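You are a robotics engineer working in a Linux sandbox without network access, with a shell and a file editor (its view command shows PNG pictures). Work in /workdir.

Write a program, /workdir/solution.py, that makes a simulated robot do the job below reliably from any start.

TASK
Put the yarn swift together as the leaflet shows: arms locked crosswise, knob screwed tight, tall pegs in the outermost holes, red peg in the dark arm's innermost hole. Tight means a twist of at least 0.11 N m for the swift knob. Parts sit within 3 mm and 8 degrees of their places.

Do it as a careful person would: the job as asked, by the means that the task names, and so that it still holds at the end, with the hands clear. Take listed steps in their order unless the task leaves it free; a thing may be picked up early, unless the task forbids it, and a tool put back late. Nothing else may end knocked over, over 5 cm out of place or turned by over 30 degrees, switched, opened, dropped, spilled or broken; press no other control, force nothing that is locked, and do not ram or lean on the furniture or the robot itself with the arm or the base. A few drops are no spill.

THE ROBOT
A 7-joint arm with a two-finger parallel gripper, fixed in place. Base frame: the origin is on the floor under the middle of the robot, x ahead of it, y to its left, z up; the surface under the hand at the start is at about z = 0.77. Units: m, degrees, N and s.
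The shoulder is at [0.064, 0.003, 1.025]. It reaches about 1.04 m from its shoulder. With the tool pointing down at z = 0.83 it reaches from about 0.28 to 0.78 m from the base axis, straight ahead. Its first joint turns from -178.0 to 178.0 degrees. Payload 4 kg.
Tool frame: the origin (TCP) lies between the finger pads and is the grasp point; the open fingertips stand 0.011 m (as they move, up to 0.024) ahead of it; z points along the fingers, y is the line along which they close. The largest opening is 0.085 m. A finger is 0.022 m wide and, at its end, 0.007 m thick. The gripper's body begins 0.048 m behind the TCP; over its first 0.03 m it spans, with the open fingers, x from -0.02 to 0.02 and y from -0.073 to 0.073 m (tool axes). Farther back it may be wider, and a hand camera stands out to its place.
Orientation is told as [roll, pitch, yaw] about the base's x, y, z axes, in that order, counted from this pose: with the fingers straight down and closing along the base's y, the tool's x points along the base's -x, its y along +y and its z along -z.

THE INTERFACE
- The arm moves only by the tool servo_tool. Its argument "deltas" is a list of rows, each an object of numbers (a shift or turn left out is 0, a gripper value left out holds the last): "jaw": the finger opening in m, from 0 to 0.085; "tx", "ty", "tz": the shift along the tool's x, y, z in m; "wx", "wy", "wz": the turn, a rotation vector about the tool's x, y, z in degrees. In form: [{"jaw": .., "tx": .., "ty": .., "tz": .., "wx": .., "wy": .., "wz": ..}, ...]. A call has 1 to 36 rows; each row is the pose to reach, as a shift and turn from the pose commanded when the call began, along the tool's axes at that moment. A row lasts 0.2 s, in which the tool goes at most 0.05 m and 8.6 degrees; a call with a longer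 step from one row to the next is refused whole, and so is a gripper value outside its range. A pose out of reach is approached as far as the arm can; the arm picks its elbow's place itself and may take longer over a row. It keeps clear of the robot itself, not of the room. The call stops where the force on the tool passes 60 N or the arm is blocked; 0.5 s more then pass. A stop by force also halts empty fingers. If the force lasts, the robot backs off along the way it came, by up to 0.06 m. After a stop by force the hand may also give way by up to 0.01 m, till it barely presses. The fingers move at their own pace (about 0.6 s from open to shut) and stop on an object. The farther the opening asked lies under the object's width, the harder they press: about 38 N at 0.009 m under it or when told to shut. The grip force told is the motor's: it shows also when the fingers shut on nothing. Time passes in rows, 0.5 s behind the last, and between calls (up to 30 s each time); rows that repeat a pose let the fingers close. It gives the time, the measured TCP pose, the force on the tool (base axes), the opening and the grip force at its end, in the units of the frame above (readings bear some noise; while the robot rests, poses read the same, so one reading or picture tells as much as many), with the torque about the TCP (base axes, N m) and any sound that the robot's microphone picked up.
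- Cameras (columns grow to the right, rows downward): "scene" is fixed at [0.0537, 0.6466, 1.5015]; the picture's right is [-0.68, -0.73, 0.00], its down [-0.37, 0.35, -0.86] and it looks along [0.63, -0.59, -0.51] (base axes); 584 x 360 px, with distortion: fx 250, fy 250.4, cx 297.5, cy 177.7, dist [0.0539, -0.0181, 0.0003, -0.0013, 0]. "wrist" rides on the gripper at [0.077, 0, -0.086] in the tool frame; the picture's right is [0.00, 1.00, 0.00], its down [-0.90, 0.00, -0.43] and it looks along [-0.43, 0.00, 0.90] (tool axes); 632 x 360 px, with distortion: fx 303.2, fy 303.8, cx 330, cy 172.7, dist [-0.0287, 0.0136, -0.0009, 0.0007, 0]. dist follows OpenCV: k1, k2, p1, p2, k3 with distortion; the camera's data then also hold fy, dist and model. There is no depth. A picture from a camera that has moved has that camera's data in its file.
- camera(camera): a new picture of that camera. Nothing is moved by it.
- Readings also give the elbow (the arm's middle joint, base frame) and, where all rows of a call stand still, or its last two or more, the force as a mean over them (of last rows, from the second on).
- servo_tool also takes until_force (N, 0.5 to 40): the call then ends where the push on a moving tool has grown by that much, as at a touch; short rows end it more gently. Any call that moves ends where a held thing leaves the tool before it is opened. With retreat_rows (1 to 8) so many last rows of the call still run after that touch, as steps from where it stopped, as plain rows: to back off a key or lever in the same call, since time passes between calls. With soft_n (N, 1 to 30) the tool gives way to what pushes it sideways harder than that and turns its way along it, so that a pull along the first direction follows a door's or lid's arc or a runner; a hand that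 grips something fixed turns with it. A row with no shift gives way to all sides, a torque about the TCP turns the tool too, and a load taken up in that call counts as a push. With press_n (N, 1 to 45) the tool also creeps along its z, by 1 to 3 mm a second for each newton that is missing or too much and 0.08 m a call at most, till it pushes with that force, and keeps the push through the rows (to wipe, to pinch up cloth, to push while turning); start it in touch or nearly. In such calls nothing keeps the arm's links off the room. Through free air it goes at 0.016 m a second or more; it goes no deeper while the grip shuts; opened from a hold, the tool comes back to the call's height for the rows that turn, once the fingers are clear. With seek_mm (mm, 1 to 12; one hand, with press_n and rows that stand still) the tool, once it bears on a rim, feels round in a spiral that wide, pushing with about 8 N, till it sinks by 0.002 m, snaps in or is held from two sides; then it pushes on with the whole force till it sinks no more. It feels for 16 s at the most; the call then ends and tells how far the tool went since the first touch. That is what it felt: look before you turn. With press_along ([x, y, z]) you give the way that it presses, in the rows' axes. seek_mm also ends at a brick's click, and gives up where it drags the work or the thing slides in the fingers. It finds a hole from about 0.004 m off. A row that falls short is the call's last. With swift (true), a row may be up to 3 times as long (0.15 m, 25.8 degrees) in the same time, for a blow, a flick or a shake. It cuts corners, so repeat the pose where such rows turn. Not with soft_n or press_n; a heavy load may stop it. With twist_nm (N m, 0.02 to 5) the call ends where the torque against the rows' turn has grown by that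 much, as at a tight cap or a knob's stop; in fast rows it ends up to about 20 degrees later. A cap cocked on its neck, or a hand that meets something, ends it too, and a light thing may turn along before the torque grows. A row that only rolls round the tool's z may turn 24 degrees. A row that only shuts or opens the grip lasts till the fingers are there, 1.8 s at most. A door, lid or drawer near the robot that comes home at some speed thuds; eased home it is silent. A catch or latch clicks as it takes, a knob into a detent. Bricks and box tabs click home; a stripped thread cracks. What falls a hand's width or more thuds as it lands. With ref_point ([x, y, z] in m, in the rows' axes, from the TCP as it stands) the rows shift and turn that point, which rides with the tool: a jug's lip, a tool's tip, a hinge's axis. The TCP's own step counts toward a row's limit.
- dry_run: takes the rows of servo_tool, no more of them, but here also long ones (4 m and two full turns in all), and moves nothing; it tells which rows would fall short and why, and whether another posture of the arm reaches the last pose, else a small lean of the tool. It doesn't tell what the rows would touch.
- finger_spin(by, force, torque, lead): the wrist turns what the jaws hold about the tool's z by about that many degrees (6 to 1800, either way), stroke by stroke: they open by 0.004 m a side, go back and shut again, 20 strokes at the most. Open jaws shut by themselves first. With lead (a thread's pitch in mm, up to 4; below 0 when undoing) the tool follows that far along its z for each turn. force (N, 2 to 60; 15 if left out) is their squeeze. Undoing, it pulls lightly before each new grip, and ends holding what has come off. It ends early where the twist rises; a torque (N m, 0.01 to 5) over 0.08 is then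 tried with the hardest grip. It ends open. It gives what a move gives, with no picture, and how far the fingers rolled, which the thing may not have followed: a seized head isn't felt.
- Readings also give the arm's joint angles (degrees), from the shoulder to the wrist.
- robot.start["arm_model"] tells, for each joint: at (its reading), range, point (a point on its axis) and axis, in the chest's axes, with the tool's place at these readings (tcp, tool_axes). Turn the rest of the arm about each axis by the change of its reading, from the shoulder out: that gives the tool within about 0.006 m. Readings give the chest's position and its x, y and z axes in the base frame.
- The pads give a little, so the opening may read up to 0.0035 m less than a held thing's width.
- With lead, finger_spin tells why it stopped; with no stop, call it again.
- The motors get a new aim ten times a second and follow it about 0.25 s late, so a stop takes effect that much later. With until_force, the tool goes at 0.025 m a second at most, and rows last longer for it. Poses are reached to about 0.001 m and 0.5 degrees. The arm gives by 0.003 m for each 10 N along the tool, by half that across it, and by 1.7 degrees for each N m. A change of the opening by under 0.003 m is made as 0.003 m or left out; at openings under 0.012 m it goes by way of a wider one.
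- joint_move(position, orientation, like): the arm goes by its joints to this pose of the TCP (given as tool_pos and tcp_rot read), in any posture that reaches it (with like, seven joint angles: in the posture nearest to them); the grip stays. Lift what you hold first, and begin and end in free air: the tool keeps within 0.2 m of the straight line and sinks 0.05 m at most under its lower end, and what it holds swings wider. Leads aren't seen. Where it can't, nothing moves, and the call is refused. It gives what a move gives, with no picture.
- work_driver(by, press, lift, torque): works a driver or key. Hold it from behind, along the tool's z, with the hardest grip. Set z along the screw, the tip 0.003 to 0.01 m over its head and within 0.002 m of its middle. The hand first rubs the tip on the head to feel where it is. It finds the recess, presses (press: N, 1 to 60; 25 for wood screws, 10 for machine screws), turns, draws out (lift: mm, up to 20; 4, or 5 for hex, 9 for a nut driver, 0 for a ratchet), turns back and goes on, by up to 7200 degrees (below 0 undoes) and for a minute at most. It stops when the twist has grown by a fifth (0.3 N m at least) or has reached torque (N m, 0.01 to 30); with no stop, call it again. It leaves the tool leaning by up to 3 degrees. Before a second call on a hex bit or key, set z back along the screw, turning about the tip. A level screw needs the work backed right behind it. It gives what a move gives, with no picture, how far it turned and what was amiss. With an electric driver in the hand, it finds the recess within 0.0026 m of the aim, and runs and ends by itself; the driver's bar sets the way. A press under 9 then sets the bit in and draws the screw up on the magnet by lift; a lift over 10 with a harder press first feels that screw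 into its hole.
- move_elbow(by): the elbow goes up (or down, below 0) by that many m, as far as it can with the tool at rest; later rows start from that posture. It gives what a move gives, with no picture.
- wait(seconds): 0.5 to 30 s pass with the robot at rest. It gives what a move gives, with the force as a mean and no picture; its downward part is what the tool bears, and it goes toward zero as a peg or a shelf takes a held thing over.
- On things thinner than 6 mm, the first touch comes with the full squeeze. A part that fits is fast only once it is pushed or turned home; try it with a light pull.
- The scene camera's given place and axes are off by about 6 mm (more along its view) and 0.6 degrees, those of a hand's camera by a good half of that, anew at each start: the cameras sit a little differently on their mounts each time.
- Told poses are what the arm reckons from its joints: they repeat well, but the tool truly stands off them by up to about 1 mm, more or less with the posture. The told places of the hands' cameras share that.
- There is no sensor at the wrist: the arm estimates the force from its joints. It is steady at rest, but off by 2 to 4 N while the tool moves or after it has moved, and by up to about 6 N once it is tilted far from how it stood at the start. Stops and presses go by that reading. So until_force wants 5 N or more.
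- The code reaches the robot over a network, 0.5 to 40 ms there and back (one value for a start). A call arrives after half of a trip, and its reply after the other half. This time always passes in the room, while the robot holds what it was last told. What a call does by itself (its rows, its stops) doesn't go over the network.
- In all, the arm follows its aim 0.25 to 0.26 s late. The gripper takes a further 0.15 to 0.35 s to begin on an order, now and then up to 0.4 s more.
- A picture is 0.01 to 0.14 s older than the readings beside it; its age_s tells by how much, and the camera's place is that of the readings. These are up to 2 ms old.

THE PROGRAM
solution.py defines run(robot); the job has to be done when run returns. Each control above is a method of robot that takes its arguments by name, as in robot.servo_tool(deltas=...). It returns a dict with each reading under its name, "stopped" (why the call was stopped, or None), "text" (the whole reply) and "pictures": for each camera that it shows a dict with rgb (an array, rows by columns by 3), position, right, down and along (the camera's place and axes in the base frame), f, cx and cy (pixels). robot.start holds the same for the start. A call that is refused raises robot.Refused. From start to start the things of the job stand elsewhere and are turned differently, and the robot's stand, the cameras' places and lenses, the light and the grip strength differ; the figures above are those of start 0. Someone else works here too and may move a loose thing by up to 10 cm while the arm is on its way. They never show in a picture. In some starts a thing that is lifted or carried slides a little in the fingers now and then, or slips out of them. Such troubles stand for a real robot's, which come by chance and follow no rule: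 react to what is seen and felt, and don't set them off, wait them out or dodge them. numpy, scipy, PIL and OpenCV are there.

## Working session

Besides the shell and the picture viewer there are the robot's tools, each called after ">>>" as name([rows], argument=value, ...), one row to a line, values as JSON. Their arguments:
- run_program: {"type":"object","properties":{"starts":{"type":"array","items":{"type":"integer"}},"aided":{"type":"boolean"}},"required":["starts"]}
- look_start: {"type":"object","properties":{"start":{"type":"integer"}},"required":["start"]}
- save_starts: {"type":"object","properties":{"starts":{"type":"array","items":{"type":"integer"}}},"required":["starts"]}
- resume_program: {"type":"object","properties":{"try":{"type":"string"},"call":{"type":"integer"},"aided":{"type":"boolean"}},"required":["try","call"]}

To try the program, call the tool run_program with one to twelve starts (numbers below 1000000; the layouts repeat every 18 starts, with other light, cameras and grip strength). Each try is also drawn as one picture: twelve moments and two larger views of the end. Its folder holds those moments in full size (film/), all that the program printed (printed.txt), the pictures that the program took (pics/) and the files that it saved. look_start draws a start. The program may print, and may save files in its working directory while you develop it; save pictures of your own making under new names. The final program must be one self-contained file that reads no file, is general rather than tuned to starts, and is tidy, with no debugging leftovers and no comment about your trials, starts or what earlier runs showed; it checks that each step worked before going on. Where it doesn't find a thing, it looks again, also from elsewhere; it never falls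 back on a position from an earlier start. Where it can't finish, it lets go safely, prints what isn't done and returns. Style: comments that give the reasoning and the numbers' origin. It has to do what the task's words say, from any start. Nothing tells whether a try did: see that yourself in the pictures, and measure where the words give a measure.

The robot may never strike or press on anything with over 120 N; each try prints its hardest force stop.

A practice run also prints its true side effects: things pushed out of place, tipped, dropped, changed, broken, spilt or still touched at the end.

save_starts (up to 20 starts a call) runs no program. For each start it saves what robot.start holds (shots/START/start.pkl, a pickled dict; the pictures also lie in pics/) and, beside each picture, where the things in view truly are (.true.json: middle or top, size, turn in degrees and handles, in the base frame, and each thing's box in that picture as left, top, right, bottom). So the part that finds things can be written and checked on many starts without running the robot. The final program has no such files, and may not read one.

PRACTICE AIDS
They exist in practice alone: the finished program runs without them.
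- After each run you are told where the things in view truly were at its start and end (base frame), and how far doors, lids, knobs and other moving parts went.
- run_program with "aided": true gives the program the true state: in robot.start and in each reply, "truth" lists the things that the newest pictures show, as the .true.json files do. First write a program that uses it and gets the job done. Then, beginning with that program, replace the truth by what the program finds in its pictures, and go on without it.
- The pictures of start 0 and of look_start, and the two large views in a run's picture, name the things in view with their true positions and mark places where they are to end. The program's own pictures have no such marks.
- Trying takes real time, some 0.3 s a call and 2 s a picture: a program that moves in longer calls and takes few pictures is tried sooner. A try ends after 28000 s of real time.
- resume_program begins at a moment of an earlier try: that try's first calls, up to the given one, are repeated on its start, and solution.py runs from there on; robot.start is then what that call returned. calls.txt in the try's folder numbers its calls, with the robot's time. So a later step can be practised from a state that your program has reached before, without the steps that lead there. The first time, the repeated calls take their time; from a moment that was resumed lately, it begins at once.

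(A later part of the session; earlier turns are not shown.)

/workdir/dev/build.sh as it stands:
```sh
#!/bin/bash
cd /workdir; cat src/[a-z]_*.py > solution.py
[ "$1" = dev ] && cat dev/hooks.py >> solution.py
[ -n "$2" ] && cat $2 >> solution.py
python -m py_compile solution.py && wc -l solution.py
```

```bash
cd /workdir; cat src/f_job.py
```

```text
# ---------------------------------------------------------------- the job

PLAY = 0.018                              # how much wider than a part the fingers open
TIGHT = 0.2                               # N m: well over the 0.11 asked, about what the foot holds against
THREAD = 1.25                             # the spindle's pitch, mm
SLANT = 50                                # the pitch for taking a lying part; it is then upright at -40
STEEPEST = 48                             # the most that the tool may lean while its part is upright


def grasp(part, yaw, pitch):
    """The tool's pose, in the part's axes, for holding it from above.

    An arm is taken 36 mm from its middle, so that the camera sees its bore and the fingers end up
    beside the other arm. A pitched finger's corner hangs lower, which the last term makes up for.
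    """
    bite = min((part.shape.height - part.pinch) / 2, 0.016)
    height = part.pinch + bite + 0.011 * abs(np.sin(np.radians(pitch)))
    tool = tool_frame([*0.036 * part.is_arm * unit(yaw), height], yaw, pitch)
    return nudged(tool, [0, 0, bite - fingertip(part.width), 0, 0, 0])


def side_grasp(part, pose, yaw, pitch, share=0.57):
    """The tool's pose, in the base frame, for holding a toppled part at that share of its height.

    The fingers' lowest corners stop 1.5 mm short of the part's lower side.
    """
    spot = carry(pose, share * part.shape.height * UP)
    spot[2] = max(spot[2] - part.shape.radius, pose[2, 3] - part.shape.depth(tilt(pose))) + 1.5 * MM
    return nudged(tool_frame(spot, yaw, pitch), [0.011 * np.sign(pitch), 0, -fingertip(part.width), 0, 0, 0])


def can_stand(grip):
    """Whether a part that is held so can be brought upright."""
    return tilt(grip) > 180 - STEEPEST


def laying_pitch(grip):
    """The tool's pitch at which a part that is held so lies level."""
    return wrap(bearing(grip[[0, 2], 2]), 180)


def holds(part):
    """(tool pose, cost) for each way to take the part as it is. The fingers should close level."""
    if not toppled(part.pose):
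        # Pitching the fingers away from the robot adds reach, so it is done only where needed.
        for yaw, more in itertools.product(range(0, 360, 180 if part.is_arm else 10), (0, 8, 16)):
            tool = part.pose @ grasp(part, yaw, part.pitch + more)
            yield tool, more / 6 + 10 * abs(tool[2, 1])
        return
    for yaw in bearing(part.pose[:3, 2]) + np.arange(0, 360, 10):
        for pitch, share in ((SLANT, 0.57), (25, 0.57), (0, 0.57), (0, 0.4), (0, 0.72)):
            tool = side_grasp(part, part.pose, yaw, pitch, share)
            grip = inverse(tool) @ part.pose
            # The pads have to lie along its axis. Under a pitch of -45 the camera would meet the board.
            if abs(grip[1, 2]) < 0.05 and (can_stand(grip) or -45 < laying_pitch(grip) < 30):
                yield tool, 3 * (not can_stand(grip)) + 3 * abs(share - 0.57) + pitch / 100


def clear_of(part):
    """How far the hand rises till its fingertips are well over the part."""
    return max(part.shape.height - part.pinch + 0.02, 0.055)


class Job:
    def __init__(self, robot):
        self.robot = robot
        self.hand = Hand(robot)
        self.bench = Bench(self.hand)
        self.swift = self.bench.swift
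        self.disc, self.light_arm, self.dark_arm, self.collar, self.knob, *self.pegs = self.bench.parts
        self.calibrated = self.tight = False

    def work(self):
        """Does whatever is still to do, from the way things stand."""
        hand, bench = self.hand, self.bench
        if not self.calibrated:
            self.get_ready()
        if hand.held and not (can_stand(hand.grip) and bench.refind_swift()):
            self.set_down(hand.held.pose)
        if not hand.held:
            bench.find([self.swift, *bench.loose()])
            bench.require([self.swift])
        if bench.board is None:
            bench.require(bench.parts)
            bench.mark_board()
        for part in bench.parts:
            while part.seat is None:
                if not hand.held:
                    self.take(self.handiest(part))
                self.put(hand.held)
            if part is self.knob and not self.tight:
                self.tighten()
        self.inspect()

    def get_ready(self):
        """Brings the arm into its working posture, and calibrates the camera on the foot."""
        self.hand.unwind()
        self.bench.find([self.swift])
        self.bench.require([self.swift])
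        if not len(self.bench.backdrop):
            self.bench.mark_backdrop()
        self.bench.calibrate()
        self.calibrated = True

    def awkwardness(self, part):
        """A function that rates a tool pose at the part: by things near the hand, reach, and the wrist's joints."""
        points = hand_points(part.width + PLAY)
        crowding = self.bench.crowding(points, but=[part])

        def rate(pose):
            poses = [pose, raised(pose, clear_of(part))]
            short = max(np.abs(within_reach(p) - p).max() for p in poses)
            swing, bend, turn = wrist_joints(within_reach(pose))
            turn = max(turn, abs(angles(pose)[3] - outward(pose[:3, 3])))
            # The last joint ends at 175 degrees, and a wrist that is nearly straight or swung far round flips over.
            strain = turn / 500 + max(turn - 158, 0) + (max(25 - bend, 0) + max(swing - 100, 0)) / 4
            return crowding(poses) + 5 * self.bench.buried(carry(pose, points)) + short / MM + strain
        return rate

    # -- picking up

    def handiest(self, part):
        """Of like parts, one that stands comes first, and the one nearest to the swift is at the free end of their row."""
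        alike = [p for p in self.bench.loose() if p.shape is part.shape and p.pose is not None]
        if not alike:
            self.bench.require([part])
        return min(alike, key=lambda p: (toppled(p.pose), apart(p.pose, self.swift.pose)))

    def take(self, part):
        """Gets the part into a hold in which it can be brought upright."""
        self.pick(part)
        if not can_stand(self.hand.grip):
            self.set_down(self.turned_on_board(part))
            self.pick(part)
        if not can_stand(self.hand.grip):
            raise Setback(f"the {part.name} cannot be brought upright")

    def turned_on_board(self, part):
        """Where to lay the held part on the peg board so that it can be taken at a slant."""
        self.bench.refind_swift()         # the cross turns at a touch
        grip, places = self.hand.grip, []
        for x, y, yaw in itertools.product((0, 0.025, 0.05), (-0.03, 0, 0.03), range(0, 360, 15)):
            level = tool_frame((0, 0, 0), yaw, laying_pitch(grip)) @ grip
            places.append(frame(carry(self.bench.board, [x, y, part.shape.radius]) - centre(part.shape, level)) @ level)
        rate, crowding = self.awkwardness(part), self.bench.crowding(filling(part.shape))
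        return min(places, key=lambda pose: crowding([pose]) + rate(pose @ inverse(grip)) + apart(pose, self.bench.board)
                   + rate(side_grasp(part, pose, bearing(pose[:3, 2]), SLANT)))

    def pick(self, part):
        hand, bench = self.hand, self.bench
        hand.relax()
        part.upset = True
        rate = self.awkwardness(part)
        hold = inverse(part.pose) @ min(holds(part), key=lambda h: rate(h[0]) + h[1])[0]
        bench.travel(raised(part.pose @ hold, clear_of(part)), jaw=part.width + PLAY)
        bench.follow(part, [hand.look()])
        hand.move(raised(part.pose @ hold, clear_of(part)), part.pose @ hold, step=0.02, until_force=10)
        bench.follow(part, [hand.look()])
        if apart(hand.pose, part.pose @ hold) > 1.5 * MM:
            hand.move(part.pose @ hold)
        hand.go(jaw=0, rest=2)
        if abs(hand.jaw - part.width) > 4 * MM:
            raise Setback(f"the fingers did not close on the {part.name}")
        hand.held, hand.grip = part, inverse(hand.pose) @ part.pose
        hand.move(raised(hand.aim, 0.04), step=0.015)

    # -- putting in place

    def seats(self, part):
        """The poses, in the swift's axes, that would do for the part."""
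        if part.is_arm:
            return [frame(part.seated * UP, yaw + 90 * (part is self.dark_arm)) for yaw in (0, 180)]
        spots = [np.zeros(2)]
        if part.shape is RED_PEG:
            spots = [Bar.HOLES[3] * unit(yaw) for yaw in (90, 270)]
        elif part.shape is TALL_PEG:
            # The far holes come first, so that no peg is carried over another.
            taken = [p.seat[:2, 3] for p in self.pegs if p.seat is not None]
            free = [spot for spot in (Bar.HOLES[-1] * unit(yaw) for yaw in range(0, 360, 90))
                    if all(np.linalg.norm(spot - other) > 0.01 for other in taken)]
            spots = [max(free, key=lambda spot: apart(self.swift.pose @ frame([*spot, 0]), part.pose))]
        return [frame([*spot, part.seated], yaw) for spot in spots for yaw in range(0, 360, 10)]

    def lay_out_cross(self):
        """Chooses the cross's bearing: near the diagonal, where it needs least depth, and clear of the waiting parts."""
        cross = np.vstack([carry(frame(0.06 * UP, yaw), filling(LIGHT_ARM)[::9]) for yaw in (0, 90)])
        crowding = self.bench.crowding(cross, but=[self.swift, self.dark_arm], scale=0.02)
        place = self.swift.pose[:3, 3]
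        self.bench.cross = min(range(20, 71, 2), key=lambda yaw: crowding([frame(place, yaw)]) + ((yaw - 45) / 20) ** 2)
        self.swift.pose = frame(place, self.bench.cross)

    def sight(self, part, seat, views):
        """Where the seat is now. The arms have play on the spindle, so a hole is found by its own arm."""
        if not part.is_peg:
            return self.swift.pose @ seat
        arm = self.light_arm if abs(seat[0, 3]) > abs(seat[1, 3]) else self.dark_arm
        pose = fit(views, arm.shape, self.swift.pose @ arm.seat, [0.3, 0.3, 0, 0, 0, 1], self.bench.bodies(but=[arm]))
        return pose @ inverse(arm.seat) @ seat

    def put(self, part):
        hand, bench = self.hand, self.bench
        if part is self.light_arm:
            self.lay_out_cross()
        rate = self.awkwardness(part)
        seat = min(self.seats(part), key=lambda seat: rate(self.swift.pose @ seat @ inverse(hand.grip)))
        goal, depth = self.swift.pose @ seat, part.entry - part.seated

        def holding(height):
            return raised(goal, height) @ inverse(hand.grip)

        # The part and its seat are measured in one picture, till they are in line within a third
        # of the 2 mm that the chamfers make up for.
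        bench.travel(holding(depth + 0.035))
        for _ in range(4):
            view = hand.look()
            bench.follow(self.swift, [view], shift=0 if part.is_peg else 3)     # an arm's end shows only the turn
            goal = self.sight(part, seat, [view])
            if np.linalg.norm((hand.pose @ hand.grip - raised(goal, depth + 0.004))[:3, 3]) < 1.2 * MM:
                break
            hand.move(holding(depth + 0.004), step=0.015)
        hand.go(holding(depth + 0.003), holding(part.let_go - MM), step=0.004, until_force=7 if part.is_peg else 15)
        height = (hand.pose @ hand.grip - goal)[2, 3]
        if height > part.let_go + 4.5 * MM:          # half the height of the lowest ledge that could stop it
            raise Setback(f"the {part.name} did not go down to its seat")
        # A long part that misses may swing aside in the fingers instead of stopping the hand.
        if (part.is_peg or part.is_arm) and not self.sits(part, raised(seat, height), [hand.look(at_load=False)]):
            raise Setback(f"the {part.name} missed its place")
        self.release(part)
        bench.set_seat(part, seat)
        if part is not self.knob:
            hand.move(raised(hand.aim, clear_of(part)), step=0.02)
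            self.check(part, [hand.look()])

    def set_down(self, pose):
        """Sets the held part down gently, out of the way of the job."""
        hand, part = self.hand, self.hand.held
        self.bench.travel(raised(pose, 0.04) @ inverse(hand.grip))
        hand.look()
        hand.go(*(raised(pose, height) @ inverse(hand.grip) for height in (0.025, 0)), step=0.004, until_force=7)
        self.release(part)
        part.pose = pose
        hand.move(raised(hand.aim, clear_of(part)), step=0.02)

    def release(self, part):
        self.hand.held = None
        self.hand.go(jaw=part.width + PLAY, rest=2)

    def sits(self, part, seat, views):
        """Whether the pictures show the part in that seat. Seen aslant, one that stands too high seems shifted."""
        goal, others = self.sight(part, seat, views), self.bench.bodies(but=[part])
        pose = fit(views, part.shape, goal, [1, 1, 0, 1, 1, 1], others, reaches=(6, 4, 2, 1.5))
        return support(views, part.shape, pose, others) > SEEN and tilt(pose) < 5 and apart(pose, goal) < 2 * MM

    def check(self, part, views, heights=(0,)):
        """Makes sure that the part is at one of these heights over its seat, if need be by looks from two more sides."""
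        place = self.swift.pose @ part.seat
        spot = place[:2, 3]
        for side in (0, 0.05, -0.05):
            if side:
                views = [self.bench.look_from(vantage(spot + side * unit(outward(spot) + 90), 1.02))]
                self.bench.follow(self.swift, views)
            if any(self.sits(part, raised(part.seat, height), views) for height in heights):
                return
        self.bench.set_seat(part, None)
        part.pose = place
        raise Setback(f"the {part.name} is not in its place")

    # -- the knob

    def tighten(self):
        """Screws the knob down with the tool on the spindle's axis; it takes about six turns."""
        hand, knob = self.hand, self.knob
        place = self.swift.pose[:3, 3] + (knob.seated + knob.let_go) * UP
        hold = frame(place) @ grasp(knob, outward(place), 0)
        if np.linalg.norm((hand.pose - hold)[:3, 3]) > 0.01 or tilt(hand.pose) < 170:
            self.bench.travel(raised(hold, clear_of(knob)), jaw=knob.width + PLAY)
        hand.move(hold, step=0.01)
        for sunk in np.minimum(np.arange(1, 6) * 2.3 * THREAD * MM, knob.let_go):      # a call makes about 2.3 turns
            stopped = hand.read(self.robot.finger_spin(by=1200, force=15, torque=TIGHT, lead=THREAD))
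            if stopped:
                break
            # The strokes let the hand creep by millimetres, so it is put back beside the sinking knob.
            hand.move(frame(raised(hold, -sunk)[:3, 3] - hand.aim[:3, 3]) @ hand.aim)
        hand.move(raised(hand.aim, clear_of(knob)), step=0.02)
        hand.relax()
        view = hand.look()
        self.bench.follow(self.swift, [view])
        if not (stopped and "torque asked" in stopped and self.sits(knob, knob.seat, [view])):
            self.check(knob, [view], heights=(0, knob.let_go))
            raise Setback("the knob is not tight")
        self.tight = True

    # -- the end

    def inspect(self):
        spot = self.swift.pose[:2, 3]
        views = [self.bench.look_from(vantage(spot * share, 1.1)) for share in (1.15, 0.8)]
        self.bench.follow(self.swift, views)
        for part in self.pegs:
            self.check(part, views)

    def back_off(self):
        """Takes the hand up from the things, with whatever it holds."""
        hand = self.hand
        if not hand.held:
            hand.go(jaw=min(hand.jaw + PLAY, 0.085), rest=2)
        hand.go(within_reach(raised(hand.aim, max(0.99 - hand.aim[2, 3], 0))), step=0.015)

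    def undone(self):
        steps = [f"put the {part.name} in place" for part in self.bench.parts if part.seat is None]
        return steps + ["screw the knob tight"] * (not self.tight)


def run(robot):
    job, mishaps = Job(robot), (Setback, robot.Refused)
    setbacks = collections.Counter()      # by the number of steps left, so that each step gets its six tries
    while max(setbacks.values(), default=0) < 6:
        try:
            if setbacks:
                job.back_off()
            job.work()
            print("The swift is put together.")
            return
        except mishaps as setback:
            print(f"Setback: {setback}.")
            setbacks[len(job.undone())] += 1
    with contextlib.suppress(*mishaps):
        job.back_off()
        if job.hand.held:
            job.set_down(job.hand.held.pose)
    with contextlib.suppress(*mishaps):
        job.back_off()
    print(f"Not done: {'; '.join(job.undone() or ['check the finished swift'])}.")
```

```bash
cd /workdir; dev/build.sh dev; cat dev/hooks.py; cat dev/stat.py; ls runs | tail -20
```

```text
1372 solution.py


# ======== dev hooks ========
import pickle as _pk, time as _tm, traceback as _tb
np.set_printoptions(precision=2,suppress=True,linewidth=250)
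_log=open('log.txt','w'); _S={'truth':[],'t':0,'n':0,'calls':0}
def _L(*a): print(f"[{_S['t']:6.1f} c{_S['calls']} p{_S['n']-1}]",*a,file=_log,flush=True)
_N={'foot':'swift foot','brass disc':'brass bearing disc','light arm':'light swift arm','dark arm':'dark swift arm','white collar':'white collar','knob':'swift knob','tall peg':'tall swift peg','red peg':'short red peg'}
def _err(part,pose):
    c=carry(pose,[0,0,(0.1055 if part.name=='foot' else part.shape.height)/2]); T=[t for t in _S['truth'] if t['name']==_N[part.name]]
    if not T: return 'no truth'
    t=min(T,key=lambda t:np.linalg.norm(c-t['centre'])); s=f"err {np.round((c-t['centre'])*1000,1)} tilt {tilt(pose):.1f}/{t['tilt']}"
    if part.is_arm: s+=f" yaw {wrap(bearing(pose[:3,0])-t['yaw'],180):.1f}"
    return s
class _Proxy:
    def __init__(s,r): s._r=r; s.start=r.start; s.Refused=r.Refused; s.last=r.start; s.rec=[]
    def __getattr__(s,k):
        def f(**kw):
            r=getattr(s._r,k)(**kw); _S['calls']+=1; _S['t']=r.get('time',_S['t'])
            if k=='camera':
                tr=r.get('truth',[]); tr=tr['things'] if isinstance(tr,dict) else tr; _S['truth']=[t for t in tr if 'size' in t]
                _pk.dump({**{a:b for a,b in s.last.items() if a!='pictures'},**r},open(f"{_S['n']:03d}_p.pkl",'wb')); _S['n']+=1
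            else:
                s.last=r
                if r.get('stopped') or 'heard' in r['text'] or 'out of reach' in r['text'] or k!='servo_tool':
                    std=('time','tool_pos','tcp_rot','force','moment','gripper_w','grip_force','joint','elbow','chest','truth','mean f','stopped:')
                    _L('CALL',k,r.get('stopped'),r.get('tool_pos'),r.get('force'),r.get('gripper_width'),[l[:150] for l in r['text'].split('\n') if not l.startswith(std)])
            return r
        return f
def _wrap(cls,name,after=None,before=None):
    g=getattr(cls,name)
    def f(self,*a,**k):
        if before: before(self,*a,**k)
        r=g(self,*a,**k)
        if after: after(self,r,*a,**k)
        return r
    setattr(cls,name,f)
_sup=support; _last=[0,0]
def support(*a,**k):
    _last[0]=_sup(*a,**k); return _last[0]
_fit=fit
def fit(*a,**k):
    _last[1]=_fit(*a,**k); return _last[1]
def _mg(h,r,v):
    _L('  grip',h.held.name,f'{_sup([v],h.held.shape,h.grip):.2f}',_err(h.held,h.pose@h.grip),'w',h.jaw,'in tool',np.round(h.grip[:3,3]*1000,1))
_wrap(Hand,'measure_grip',_mg)
_fo=Bench.follow
def _follow(b,part,v,**k):
    old=part.pose
    try: _fo(b,part,v,**k)
    finally: _L('  follow',part.name,f'{_sup(v,part.shape,part.pose,b.bodies([part])):.2f}',_err(part,part.pose),'moved',f'{apart(old,part.pose)*1000:.1f} {wrap(bearing(part.pose[:3,0])-bearing(old[:3,0])):.1f}')
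Bench.follow=_follow
_wrap(Bench,'candidates',lambda b,r,part,v,m,span:_L('  cand',part.name,len(v),span,' | '.join(f"{s:.2f} {np.round(p[:3,3],3).tolist()} t{tilt(p):.0f}" for s,p in r[:3]),_err(part,r[0][1]) if r else ''))
def _cal(b,r): _L('calibrated',_err(b.swift,b.swift.pose),np.round((b.hand.mount-inverse(tool_frame(b.hand.robot.start['tool_pos'],*b.hand.robot.start['tcp_rot'][::-1]))@told_eye(b.hand.robot.start['pictures']['wrist']))[:3,3]*1000,1)); np.save('mount.npy',np.array([inverse(tool_frame(b.hand.robot.start['tool_pos'],*b.hand.robot.start['tcp_rot'][::-1]))@told_eye(b.hand.robot.start['pictures']['wrist']),b.hand.mount]))
_wrap(Bench,'calibrate',_cal)
_wrap(Bench,'travel',lambda b,r,goal,jaw=None:_L('  at',np.round(angles(goal),3).tolist(),np.round(b.hand.joints).astype(int).tolist()))
_wrap(Job,'pick',before=lambda j,p:_L('PICK',p.name,np.round(p.pose[:3,3],3).tolist(),f'tilt {tilt(p.pose):.0f} heading {bearing(p.pose[:3,2]):.0f}'))
_wrap(Job,'set_down',before=lambda j,p:_L('SET DOWN',np.round(p[:3,3],3).tolist(),f'tilt {tilt(p):.0f} heading {bearing(p[:3,2]):.0f}'))
_wrap(Job,'put',before=lambda j,p:_L('PUT',p.name))
_wrap(Job,'lay_out_cross',lambda j,r:_L('cross',bearing(j.swift.pose[:3,0])))
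_wrap(Job,'sits',lambda j,r,part,seat,v:_L('  sits',part.name,r,f'{_last[0]:.2f}',_err(part,_last[1]),'off nominal',np.round((_last[1]-j.swift.pose@seat)[:3,3]*1000,1)))
def _rattle(j,r):
    a=j.hand.look(); j.robot.wait(seconds=0.7); b=j.hand.look(); d=np.abs(cv2.blur(grey(a.rgb)/a.bright-grey(b.rgb)/b.bright,(3,3)))*150; _L('RATTLE',(d>8).sum(),(d>15).sum(),f'{d.max():.0f}',[(t['name'][:9],t['tilt']) for t in _S['truth'] if t['tilt']>0 and 'leaf' not in t['name']])
_wrap(Job,'inspect',_rattle)
_si=Setback.__init__
def _sinit(s,*a): _L('SETBACK',*a); _si(s,*a)
Setback.__init__=_sinit
_run=run
def run(robot):
    t=_tm.process_time(); p=_Proxy(robot)
    try: _run(p)
    except Exception: _L(_tb.format_exc()); raise
    finally: _L('END cpu',_tm.process_time()-t)
import re,glob,sys,collections,numpy as np
np.set_printoptions(precision=2,suppress=True,linewidth=200)
R=collections.defaultdict(list); T=collections.defaultdict(list)
def vec(l,key): return np.array(re.search(key+r' \[([^\]]*)\]',l).group(1).split(),float)
for pat in sys.argv[1:]:
  for f in sorted(glob.glob(f'/workdir/runs/{pat}_start*/log.txt')):
    L=open(f).read().split('\n'); last=None
    for i,l in enumerate(L):
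        m=re.search(r'grip ([a-z ]+) (-?\d\.\d\d) err',l)
        if m and 'follow foot' in L[i+1] and not 'grip' in L[i+2] and 'err' in L[i+1]:
            R[m.group(1)].append(np.r_[vec(l,'err')-vec(L[i+1],'err'),float(m.group(2))]); T[m.group(1)].append(np.r_[vec(l,'in tool'),float(l.split('tilt ')[1].split('/')[0])])
for k in R:
    a=np.array(R[k]); t=np.array(T[k]); print(k,len(a),'rel mean',a.mean(0),'std',a.std(0),'maxabs',np.abs(a[:,:3]).max(0),'minsup',a[:,3].min(),'| in tool',t.min(0),t.max(0))
021_start18
021_start19
021_start20
021_start21
021_start22
021_start5
022_start23
022_start24
022_start25
022_start26
022_start27
022_start28
022_start29
022_start30
023_start23
023_start24
024_start23
024_start25
024_start26
024_start27
```

>>> run_program(starts=[14,22,1,3,6,10], aided=true)

```text
start 14: the program ran to its end; ended at 764 s after 282 calls; force stops 0; side effects: none; picture: runs/025_start14/film.png
truly, at the start (base frame, m): swift foot middle [0.513, 0.058, 0.823], turned 100.0 degrees; brass bearing disc middle [0.527, 0.398, 0.802], turned -86.0 degrees; light swift arm middle [0.511, -0.388, 0.799], turned -12.0 degrees; dark swift arm middle [0.525, -0.323, 0.799], turned -12.0 degrees; white collar middle [0.534, 0.31, 0.801], turned -86.0 degrees; tall swift peg middle [0.382, 0.418, 0.842], turned -86.0 degrees; tall swift peg middle [0.386, 0.368, 0.842], turned -86.0 degrees; tall swift peg middle [0.39, 0.318, 0.842], turned -86.0 degrees; tall swift peg middle [0.394, 0.268, 0.842], turned -86.0 degrees; short red peg middle [0.451, 0.408, 0.812], turned -86.0 degrees; swift knob middle [0.457, 0.328, 0.811], turned -86.0 degrees; peg board middle [0.476, 0.35, 0.783], turned -86.0 degrees; yarn swift leaflet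 middle [0.826, 0.003, 0.903], turned -83.0 degrees
truly, at the end (base frame, m): swift foot middle [0.513, 0.057, 0.823], turned 100.0 degrees; light swift arm middle [0.514, 0.057, 0.841], turned 52.0 degrees; dark swift arm middle [0.514, 0.057, 0.841], turned -39.0 degrees; white collar middle [0.514, 0.057, 0.855], turned -104.0 degrees; tall swift peg middle [0.644, 0.222, 0.895], turned 177.0 degrees; tall swift peg middle [0.35, 0.188, 0.895], turned 76.0 degrees; tall swift peg middle [0.384, -0.108, 0.895], turned -26.0 degrees; tall swift peg middle [0.678, -0.074, 0.895], turned 49.0 degrees; short red peg middle [0.444, 0.113, 0.865], turned -156.0 degrees; swift knob middle [0.513, 0.058, 0.877], turned -97.0 degrees; peg board middle [0.475, 0.349, 0.783], turned -86.0 degrees
Setback: the tall peg slipped out of the fingers.
The swift is put together.

start 22: the program ran to its end; ended at 599 s after 232 calls; force stops 0; side effects: none; picture: runs/025_start22/film.png
truly, at the start (base frame, m): swift foot middle [0.64, 0.046, 0.823], turned -161.0 degrees; brass bearing disc middle [0.635, 0.329, 0.802], turned -90.0 degrees; light swift arm middle [0.637, -0.399, 0.799], turned -6.0 degrees; dark swift arm middle [0.643, -0.333, 0.799], turned -6.0 degrees; white collar middle [0.635, 0.241, 0.801], turned -90.0 degrees; tall swift peg middle [0.492, 0.36, 0.842], turned -90.0 degrees; tall swift peg middle [0.492, 0.31, 0.842], turned -90.0 degrees; tall swift peg middle [0.492, 0.26, 0.842], turned -90.0 degrees; tall swift peg middle [0.492, 0.21, 0.842], turned -90.0 degrees; short red peg middle [0.56, 0.345, 0.812], turned -90.0 degrees; swift knob middle [0.56, 0.265, 0.811], turned -90.0 degrees; arm rest board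 middle [0.64, -0.366, 0.78], turned -96.0 degrees
truly, at the end (base frame, m): swift foot middle [0.64, 0.046, 0.823], turned -161.0 degrees; light swift arm middle [0.639, 0.046, 0.841], turned 60.0 degrees; dark swift arm middle [0.639, 0.046, 0.841], turned -30.0 degrees; white collar middle [0.639, 0.046, 0.855], turned -90.0 degrees; tall swift peg middle [0.456, 0.15, 0.895], turned -112.0 degrees; tall swift peg middle [0.743, 0.229, 0.895], turned -122.0 degrees; tall swift peg middle [0.535, -0.136, 0.895], turned -10.0 degrees; tall swift peg middle [0.822, -0.058, 0.895], turned -160.0 degrees; short red peg middle [0.561, 0.091, 0.865], turned -140.0 degrees; swift knob middle [0.64, 0.046, 0.877], turned -68.0 degrees; peg board middle [0.58, 0.285, 0.783], turned -90.0 degrees
The swift is put together.

start 1: the program ran to its end; ended at 604 s after 227 calls; force stops 0; side effects: none; picture: runs/025_start1/film.png
truly, at the start (base frame, m): swift foot middle [0.59, 0.051, 0.823], turned -88.0 degrees; brass bearing disc middle [0.635, 0.379, 0.802], turned -90.0 degrees; light swift arm middle [0.662, -0.372, 0.799], turned -18.0 degrees; dark swift arm middle [0.682, -0.309, 0.799], turned -18.0 degrees; white collar middle [0.635, 0.291, 0.801], turned -90.0 degrees; tall swift peg middle [0.492, 0.41, 0.842], turned -90.0 degrees; tall swift peg middle [0.492, 0.36, 0.842], turned -90.0 degrees; tall swift peg middle [0.492, 0.31, 0.842], turned -90.0 degrees; tall swift peg middle [0.492, 0.26, 0.842], turned -90.0 degrees; short red peg middle [0.56, 0.395, 0.812], turned -90.0 degrees; swift knob middle [0.56, 0.315, 0.811], turned -90.0 degrees; peg board middle [0.58, 0.335, 0.783], turned -90.0 degrees
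truly, at the end (base frame, m): swift foot middle [0.59, 0.051, 0.823], turned -90.0 degrees; brass bearing disc middle [0.59, 0.052, 0.826], turned -27.0 degrees; light swift arm middle [0.591, 0.051, 0.841], turned 48.0 degrees; dark swift arm middle [0.591, 0.051, 0.841], turned -42.0 degrees; white collar middle [0.59, 0.052, 0.855], turned -112.0 degrees; tall swift peg middle [0.433, 0.191, 0.895], turned -80.0 degrees; tall swift peg middle [0.73, 0.208, 0.895], turned -113.0 degrees; tall swift peg middle [0.451, -0.106, 0.895], turned -12.0 degrees; tall swift peg middle [0.747, -0.088, 0.895], turned -122.0 degrees; short red peg middle [0.523, 0.111, 0.865], turned -164.0 degrees; swift knob middle [0.59, 0.051, 0.877], turned -90.0 degrees
The swift is put together.

start 3: the program ran to its end; ended at 616 s after 234 calls; force stops 0; side effects: none; picture: runs/025_start3/film.png
truly, at the start (base frame, m): swift foot middle [0.551, -0.002, 0.823], turned 28.0 degrees; brass bearing disc middle [0.579, 0.398, 0.802], turned -85.0 degrees; light swift arm middle [0.643, -0.349, 0.799], turned -9.0 degrees; dark swift arm middle [0.653, -0.284, 0.799], turned -9.0 degrees; white collar middle [0.586, 0.31, 0.801], turned -85.0 degrees; tall swift peg middle [0.434, 0.417, 0.842], turned -85.0 degrees; tall swift peg middle [0.438, 0.368, 0.842], turned -85.0 degrees; tall swift peg middle [0.442, 0.318, 0.842], turned -85.0 degrees; tall swift peg middle [0.446, 0.268, 0.842], turned -85.0 degrees; short red peg middle [0.503, 0.408, 0.812], turned -85.0 degrees; swift knob middle [0.509, 0.328, 0.811], turned -85.0 degrees; peg board middle [0.528, 0.35, 0.783], turned -85.0 degrees
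truly, at the end (base frame, m): swift foot middle [0.55, -0.002, 0.823], turned 26.0 degrees; brass bearing disc middle [0.55, -0.002, 0.826], turned -57.0 degrees; light swift arm middle [0.551, -0.002, 0.841], turned 45.0 degrees; dark swift arm middle [0.551, -0.001, 0.841], turned -46.0 degrees; white collar middle [0.55, -0.002, 0.855], turned -111.0 degrees; tall swift peg middle [0.403, 0.149, 0.895], turned -104.0 degrees; tall swift peg middle [0.7, 0.145, 0.895], turned -83.0 degrees; tall swift peg middle [0.401, -0.149, 0.895], turned -33.0 degrees; tall swift peg middle [0.698, -0.151, 0.895], turned 66.0 degrees; short red peg middle [0.487, 0.063, 0.865], turned -165.0 degrees; swift knob middle [0.55, -0.002, 0.877], turned -99.0 degrees
The swift is put together.

start 6: the program ran to its end; ended at 606 s after 233 calls; force stops 0; side effects: none; picture: runs/025_start6/film.png
truly, at the start (base frame, m): swift foot middle [0.533, 0.096, 0.823], turned -21.0 degrees; brass bearing disc middle [0.584, 0.372, 0.802], turned -91.0 degrees; light swift arm middle [0.599, -0.386, 0.799], turned -7.0 degrees; dark swift arm middle [0.607, -0.32, 0.799], turned -7.0 degrees; white collar middle [0.584, 0.284, 0.801], turned -91.0 degrees; tall swift peg middle [0.442, 0.404, 0.842], turned -91.0 degrees; tall swift peg middle [0.441, 0.354, 0.842], turned -91.0 degrees; tall swift peg middle [0.441, 0.304, 0.842], turned -91.0 degrees; tall swift peg middle [0.44, 0.254, 0.842], turned -91.0 degrees; short red peg middle [0.509, 0.389, 0.812], turned -91.0 degrees; swift knob middle [0.509, 0.309, 0.811], turned -91.0 degrees; peg board middle [0.529, 0.329, 0.783], turned -91.0 degrees; checked napkin middle [0.819, 0.365, 0.807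], its own corners [[0.9, 0.27, 0.783], [0.746, 0.405, 0.775], [0.858, 0.447, 0.775], [0.88, 0.422, 0.775]], 23% lying open
truly, at the end (base frame, m): swift foot middle [0.533, 0.097, 0.823], turned -25.0 degrees; brass bearing disc middle [0.533, 0.097, 0.826], turned -30.0 degrees; light swift arm middle [0.533, 0.097, 0.841], turned 47.0 degrees; dark swift arm middle [0.533, 0.097, 0.841], turned -43.0 degrees; white collar middle [0.532, 0.097, 0.855], turned -44.0 degrees; tall swift peg middle [0.38, 0.242, 0.895], turned -103.0 degrees; tall swift peg middle [0.676, 0.25, 0.895], turned -74.0 degrees; tall swift peg middle [0.39, -0.057, 0.895], turned -14.0 degrees; tall swift peg middle [0.685, -0.048, 0.895], turned 79.0 degrees; short red peg middle [0.467, 0.159, 0.865], turned -167.0 degrees; swift knob middle [0.533, 0.097, 0.877], turned -63.0 degrees; peg board middle [0.529, 0.328, 0.783], turned -90.0 degrees
The swift is put together.

start 10: the program ran to its end; ended at 733 s after 279 calls; force stops 0; side effects: none; picture: runs/025_start10/film.png
truly, at the start (base frame, m): swift foot middle [0.527, -0.016, 0.823], turned 147.0 degrees; brass bearing disc middle [0.579, 0.376, 0.802], turned -89.0 degrees; light swift arm middle [0.605, -0.402, 0.799], turned 6.0 degrees; dark swift arm middle [0.599, -0.336, 0.799], turned 6.0 degrees; white collar middle [0.581, 0.288, 0.801], turned -89.0 degrees; tall swift peg middle [0.436, 0.405, 0.842], turned -89.0 degrees; tall swift peg middle [0.437, 0.355, 0.842], turned -89.0 degrees; tall swift peg middle [0.438, 0.305, 0.842], turned -89.0 degrees; tall swift peg middle [0.439, 0.255, 0.842], turned -89.0 degrees; short red peg middle [0.504, 0.391, 0.811], turned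 -89.0 degrees; swift knob middle [0.506, 0.311, 0.811], turned -89.0 degrees
truly, at the end (base frame, m): swift foot middle [0.527, -0.017, 0.823], turned 147.0 degrees; light swift arm middle [0.527, -0.017, 0.841], turned 45.0 degrees; dark swift arm middle [0.527, -0.017, 0.841], turned -45.0 degrees; white collar middle [0.526, -0.017, 0.855], turned -114.0 degrees; tall swift peg middle [0.377, 0.131, 0.895], turned -117.0 degrees; tall swift peg middle [0.675, 0.132, 0.895], turned 73.0 degrees; tall swift peg middle [0.379, -0.166, 0.895], turned -38.0 degrees; tall swift peg middle [0.676, -0.164, 0.895], turned 67.0 degrees; short red peg middle [0.463, 0.047, 0.865], turned -167.0 degrees; swift knob middle [0.527, -0.017, 0.877], turned -92.0 degrees
Setback: the light arm slipped out of the fingers.
The swift is put together.
```

View /workdir/runs/025_start10/film.png

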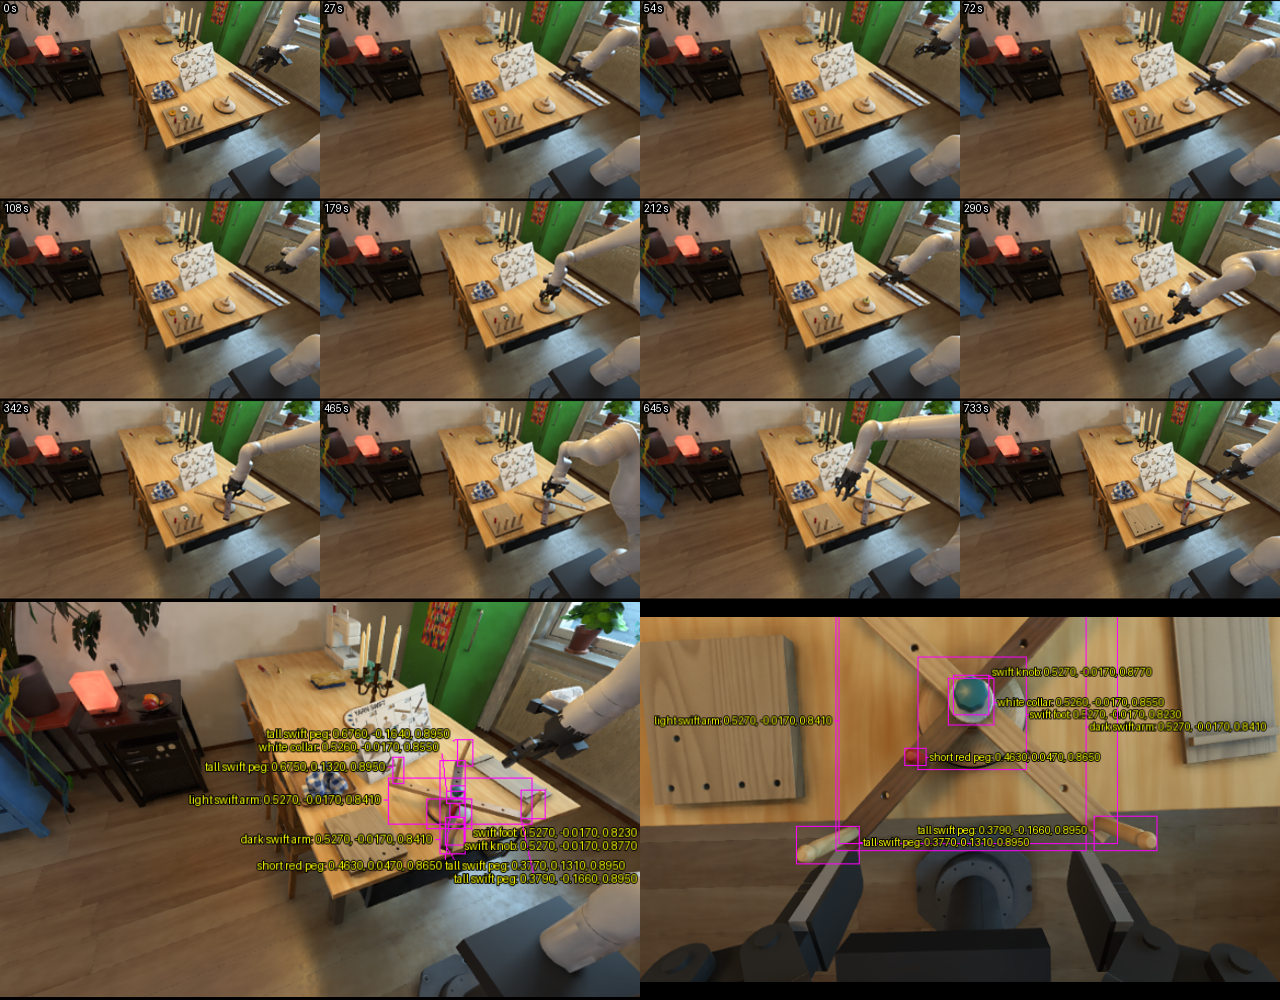

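```bash
cd /workdir; grep -h RATTLE runs/025_*/log.txt; grep -h END runs/025_*/log.txt; grep -n -B8 -A25 SETBACK runs/025_start10/log.txt | cut -c1-220 | head -70; cat runs/025_start10/printed.txt
```

```text
[ 604.2 c227 p86] RATTLE 0 0 4 []
[ 733.5 c279 p107] RATTLE 0 0 6 []
[ 764.3 c282 p105] RATTLE 8 0 11 []
[ 599.0 c232 p89] RATTLE 0 0 6 []
[ 615.6 c234 p89] RATTLE 34 0 9 []
[ 605.9 c233 p88] RATTLE 15 0 9 []
[ 604.2 c227 p86] END cpu 92.12732654300001
[ 733.5 c279 p107] END cpu 144.070811231
[ 764.3 c282 p105] END cpu 156.59669367
[ 599.0 c232 p89] END cpu 91.994344696
[ 615.6 c234 p89] END cpu 92.350068099
[ 605.9 c233 p88] END cpu 93.846775498
52-[ 172.7 c70 p29]   grip brass disc 0.76 err [0.5 0.6 0.8] tilt 0.1/0 w 0.05 in tool [ 0.2 -0.1 22.6]
53-[ 172.7 c70 p29]   follow foot 0.80 err [-0.1 -0.5 -0.2] tilt 0.0/0 moved 0.3 0.0
54-[ 180.2 c74 p30]   sits brass disc True 0.80 err [-0.6  0.4 -0. ] tilt 0.3/0 off nominal [-0.5 -0.1  0. ]
55-[ 180.2 c74 p30] PICK light arm [0.605, -0.402, 0.79] tilt 0 heading 0
56-[ 184.8 c75 p30]   at [0.569, -0.406, 0.87, 185.724, 0.0, 0.0] [-42, 56, -10, 49, 8, 76, 40]
57-[ 184.8 c76 p31]   follow light arm 0.85 err [ 0.3 -0.   0. ] tilt 0.0/0 yaw -0.2 moved 0.4 0.1
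58-[ 188.3 c78 p32]   follow light arm 0.83 err [0.2 0.1 0. ] tilt 0.0/0 yaw -0.2 moved 0.2 -0.0
59-[ 191.2 c80 p32] CALL servo_tool stopped in row 4: the held thing left the tool; the commanded pose is now the measured one [0.5695, -0.4056, 0.855] [-1.8, 0.2, -1.0] 0.0 ['stopped in row 4: the held thing left the to
60:[ 191.2 c80 p32] SETBACK the light arm slipped out of the fingers
61-[ 198.6 c83 p32]   at [0.502, -0.29, 1.12, 150.0, 22.0, 0.0] [-40, 14, -8, 81, 1, 64, 3]
62-[ 202.2 c85 p33]   at [0.58, 0.0, 1.12, 180.0, 22.0, 0.0] [-17, 14, -22, 82, 7, 63, -6]
63-[ 205.7 c87 p34]   at [0.492, 0.307, 1.12, 212.0, 22.0, 0.0] [11, 17, -35, 80, 16, 65, -15]
64-[ 205.7 c88 p35]   cand foot 3 0.6 0.72 [0.527, -0.018, 0.77] t0 err [ 0.1 -1.6 -0.2] tilt 0.0/0
65-[ 212.7 c90 p35]   at [0.486, -0.067, 1.0, 172.137, 22.0, 0.0] [-22, 6, -14, 114, 2, 38, 0]
66-[ 214.9 c92 p36]   at [0.536, 0.008, 1.0, 180.829, 22.0, 0.0] [-16, 13, -20, 106, 8, 40, -7]
67-[ 217.0 c94 p37]   at [0.44, 0.011, 1.0, 181.372, 22.0, 0.0] [-19, 0, -20, 121, -1, 38, 1]
68-[ 217.0 c95 p38]   cand foot 3 0.14 0.80 [0.527, -0.017, 0.77] t0 err [-0.3 -0.8 -0.2] tilt 0.0/0
69-[ 217.0 c95 p38]   cand dark arm 3 0.6 0.72 [0.6, -0.338, 0.79] t0 | 0.45 [0.547, -0.409, 0.79] t0 | 0.45 [0.667, -0.398, 0.79] t0 err [ 0.7 -2.   0. ] tilt 0.0/0 yaw -0.3
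70-[ 229.7 c96 p38]   at [0.498, -0.335, 1.0, 146.029, 30.467, 0.0] [-40, 17, -2, 103, -3, 29, 7]
71-[ 231.7 c98 p39]   at [0.533, -0.275, 1.0, 152.736, 37.855, 0.0] [-37, 15, -6, 112, -4, 16, 8]
72-[ 233.6 c100 p40]   at [0.535, -0.272, 1.0, 153.054, 22.232, 0.0] [-34, 20, -5, 95, 1, 42, 2]
73-[ 233.6 c101 p41]   cand dark arm 3 0.14 0.68 [0.599, -0.337, 0.79] t0 | 0.41 [0.659, -0.331, 0.79] t0 err [-0.1 -0.8  0. ] tilt 0.0/0 yaw -0.3
74-[ 233.6 c101 p41]   cand white collar 3 0.6 0.94 [0.581, 0.287, 0.796] t0 | 0.54 [0.584, 0.285, 0.77] t0 | 0.49 [0.579, 0.306, 0.77] t0 err [ 0.4 -0.8  0. ] tilt 0.0/0
75-[ 244.2 c103 p41]   at [0.558, 0.219, 1.0, 201.438, 23.815, 0.0] [10, 20, -19, 96, 13, 41, -13]
76-[ 246.1 c105 p42]   at [0.527, 0.287, 1.0, 208.548, 31.455, 0.0] [18, 18, -19, 104, 18, 29, -19]
77-[ 247.9 c107 p43]   at [0.491, 0.271, 1.0, 208.907, 22.0, 0.0] [17, 17, -21, 101, 14, 42, -16]
78-[ 247.9 c108 p44]   cand white collar 3 0.14 0.96 [0.582, 0.288, 0.796] t0 | 0.49 [0.583, 0.289, 0.77] t0 err [0.5 0.  0. ] tilt 0.0/0
79-[ 247.9 c108 p44]   cand knob 3 0.6 0.80 [0.506, 0.31, 0.796] t0 | 0.53 [0.504, 0.31, 0.77] t0 err [-0.3 -1.2  0.5] tilt 0.0/0
80-[ 247.9 c108 p44]   cand knob 3 0.14 0.78 [0.506, 0.311, 0.796] t0 | 0.54 [0.501, 0.314, 0.77] t0 err [-0.3 -0.3  0.5] tilt 0.0/0
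81-[ 247.9 c108 p44]   cand red peg 3 0.6 0.68 [0.504, 0.389, 0.779] t0 err [-0.2 -1.9 -0.5] tilt 0.1/0
82-[ 255.4 c109 p44]   at [0.504, 0.324, 1.0, 212.742, 22.0, 0.0] [20, 23, -24, 93, 17, 45, -18]
83-[ 257.4 c111 p45]   at [0.46, 0.386, 1.0, 219.981, 29.507, 0.0] [28, 20, -23, 101, 22, 33, -24]
84-[ 259.1 c113 p46]   at [0.419, 0.356, 1.0, 220.353, 22.0, 0.0] [25, 17, -27, 101, 17, 42, -19]
85-[ 259.1 c114 p47]   cand red peg 3 0.14 0.80 [0.504, 0.391, 0.779] t0 err [ 0.3 -0.1 -0.5] tilt 0.2/0
Setback: the light arm slipped out of the fingers.
The swift is put together.
```

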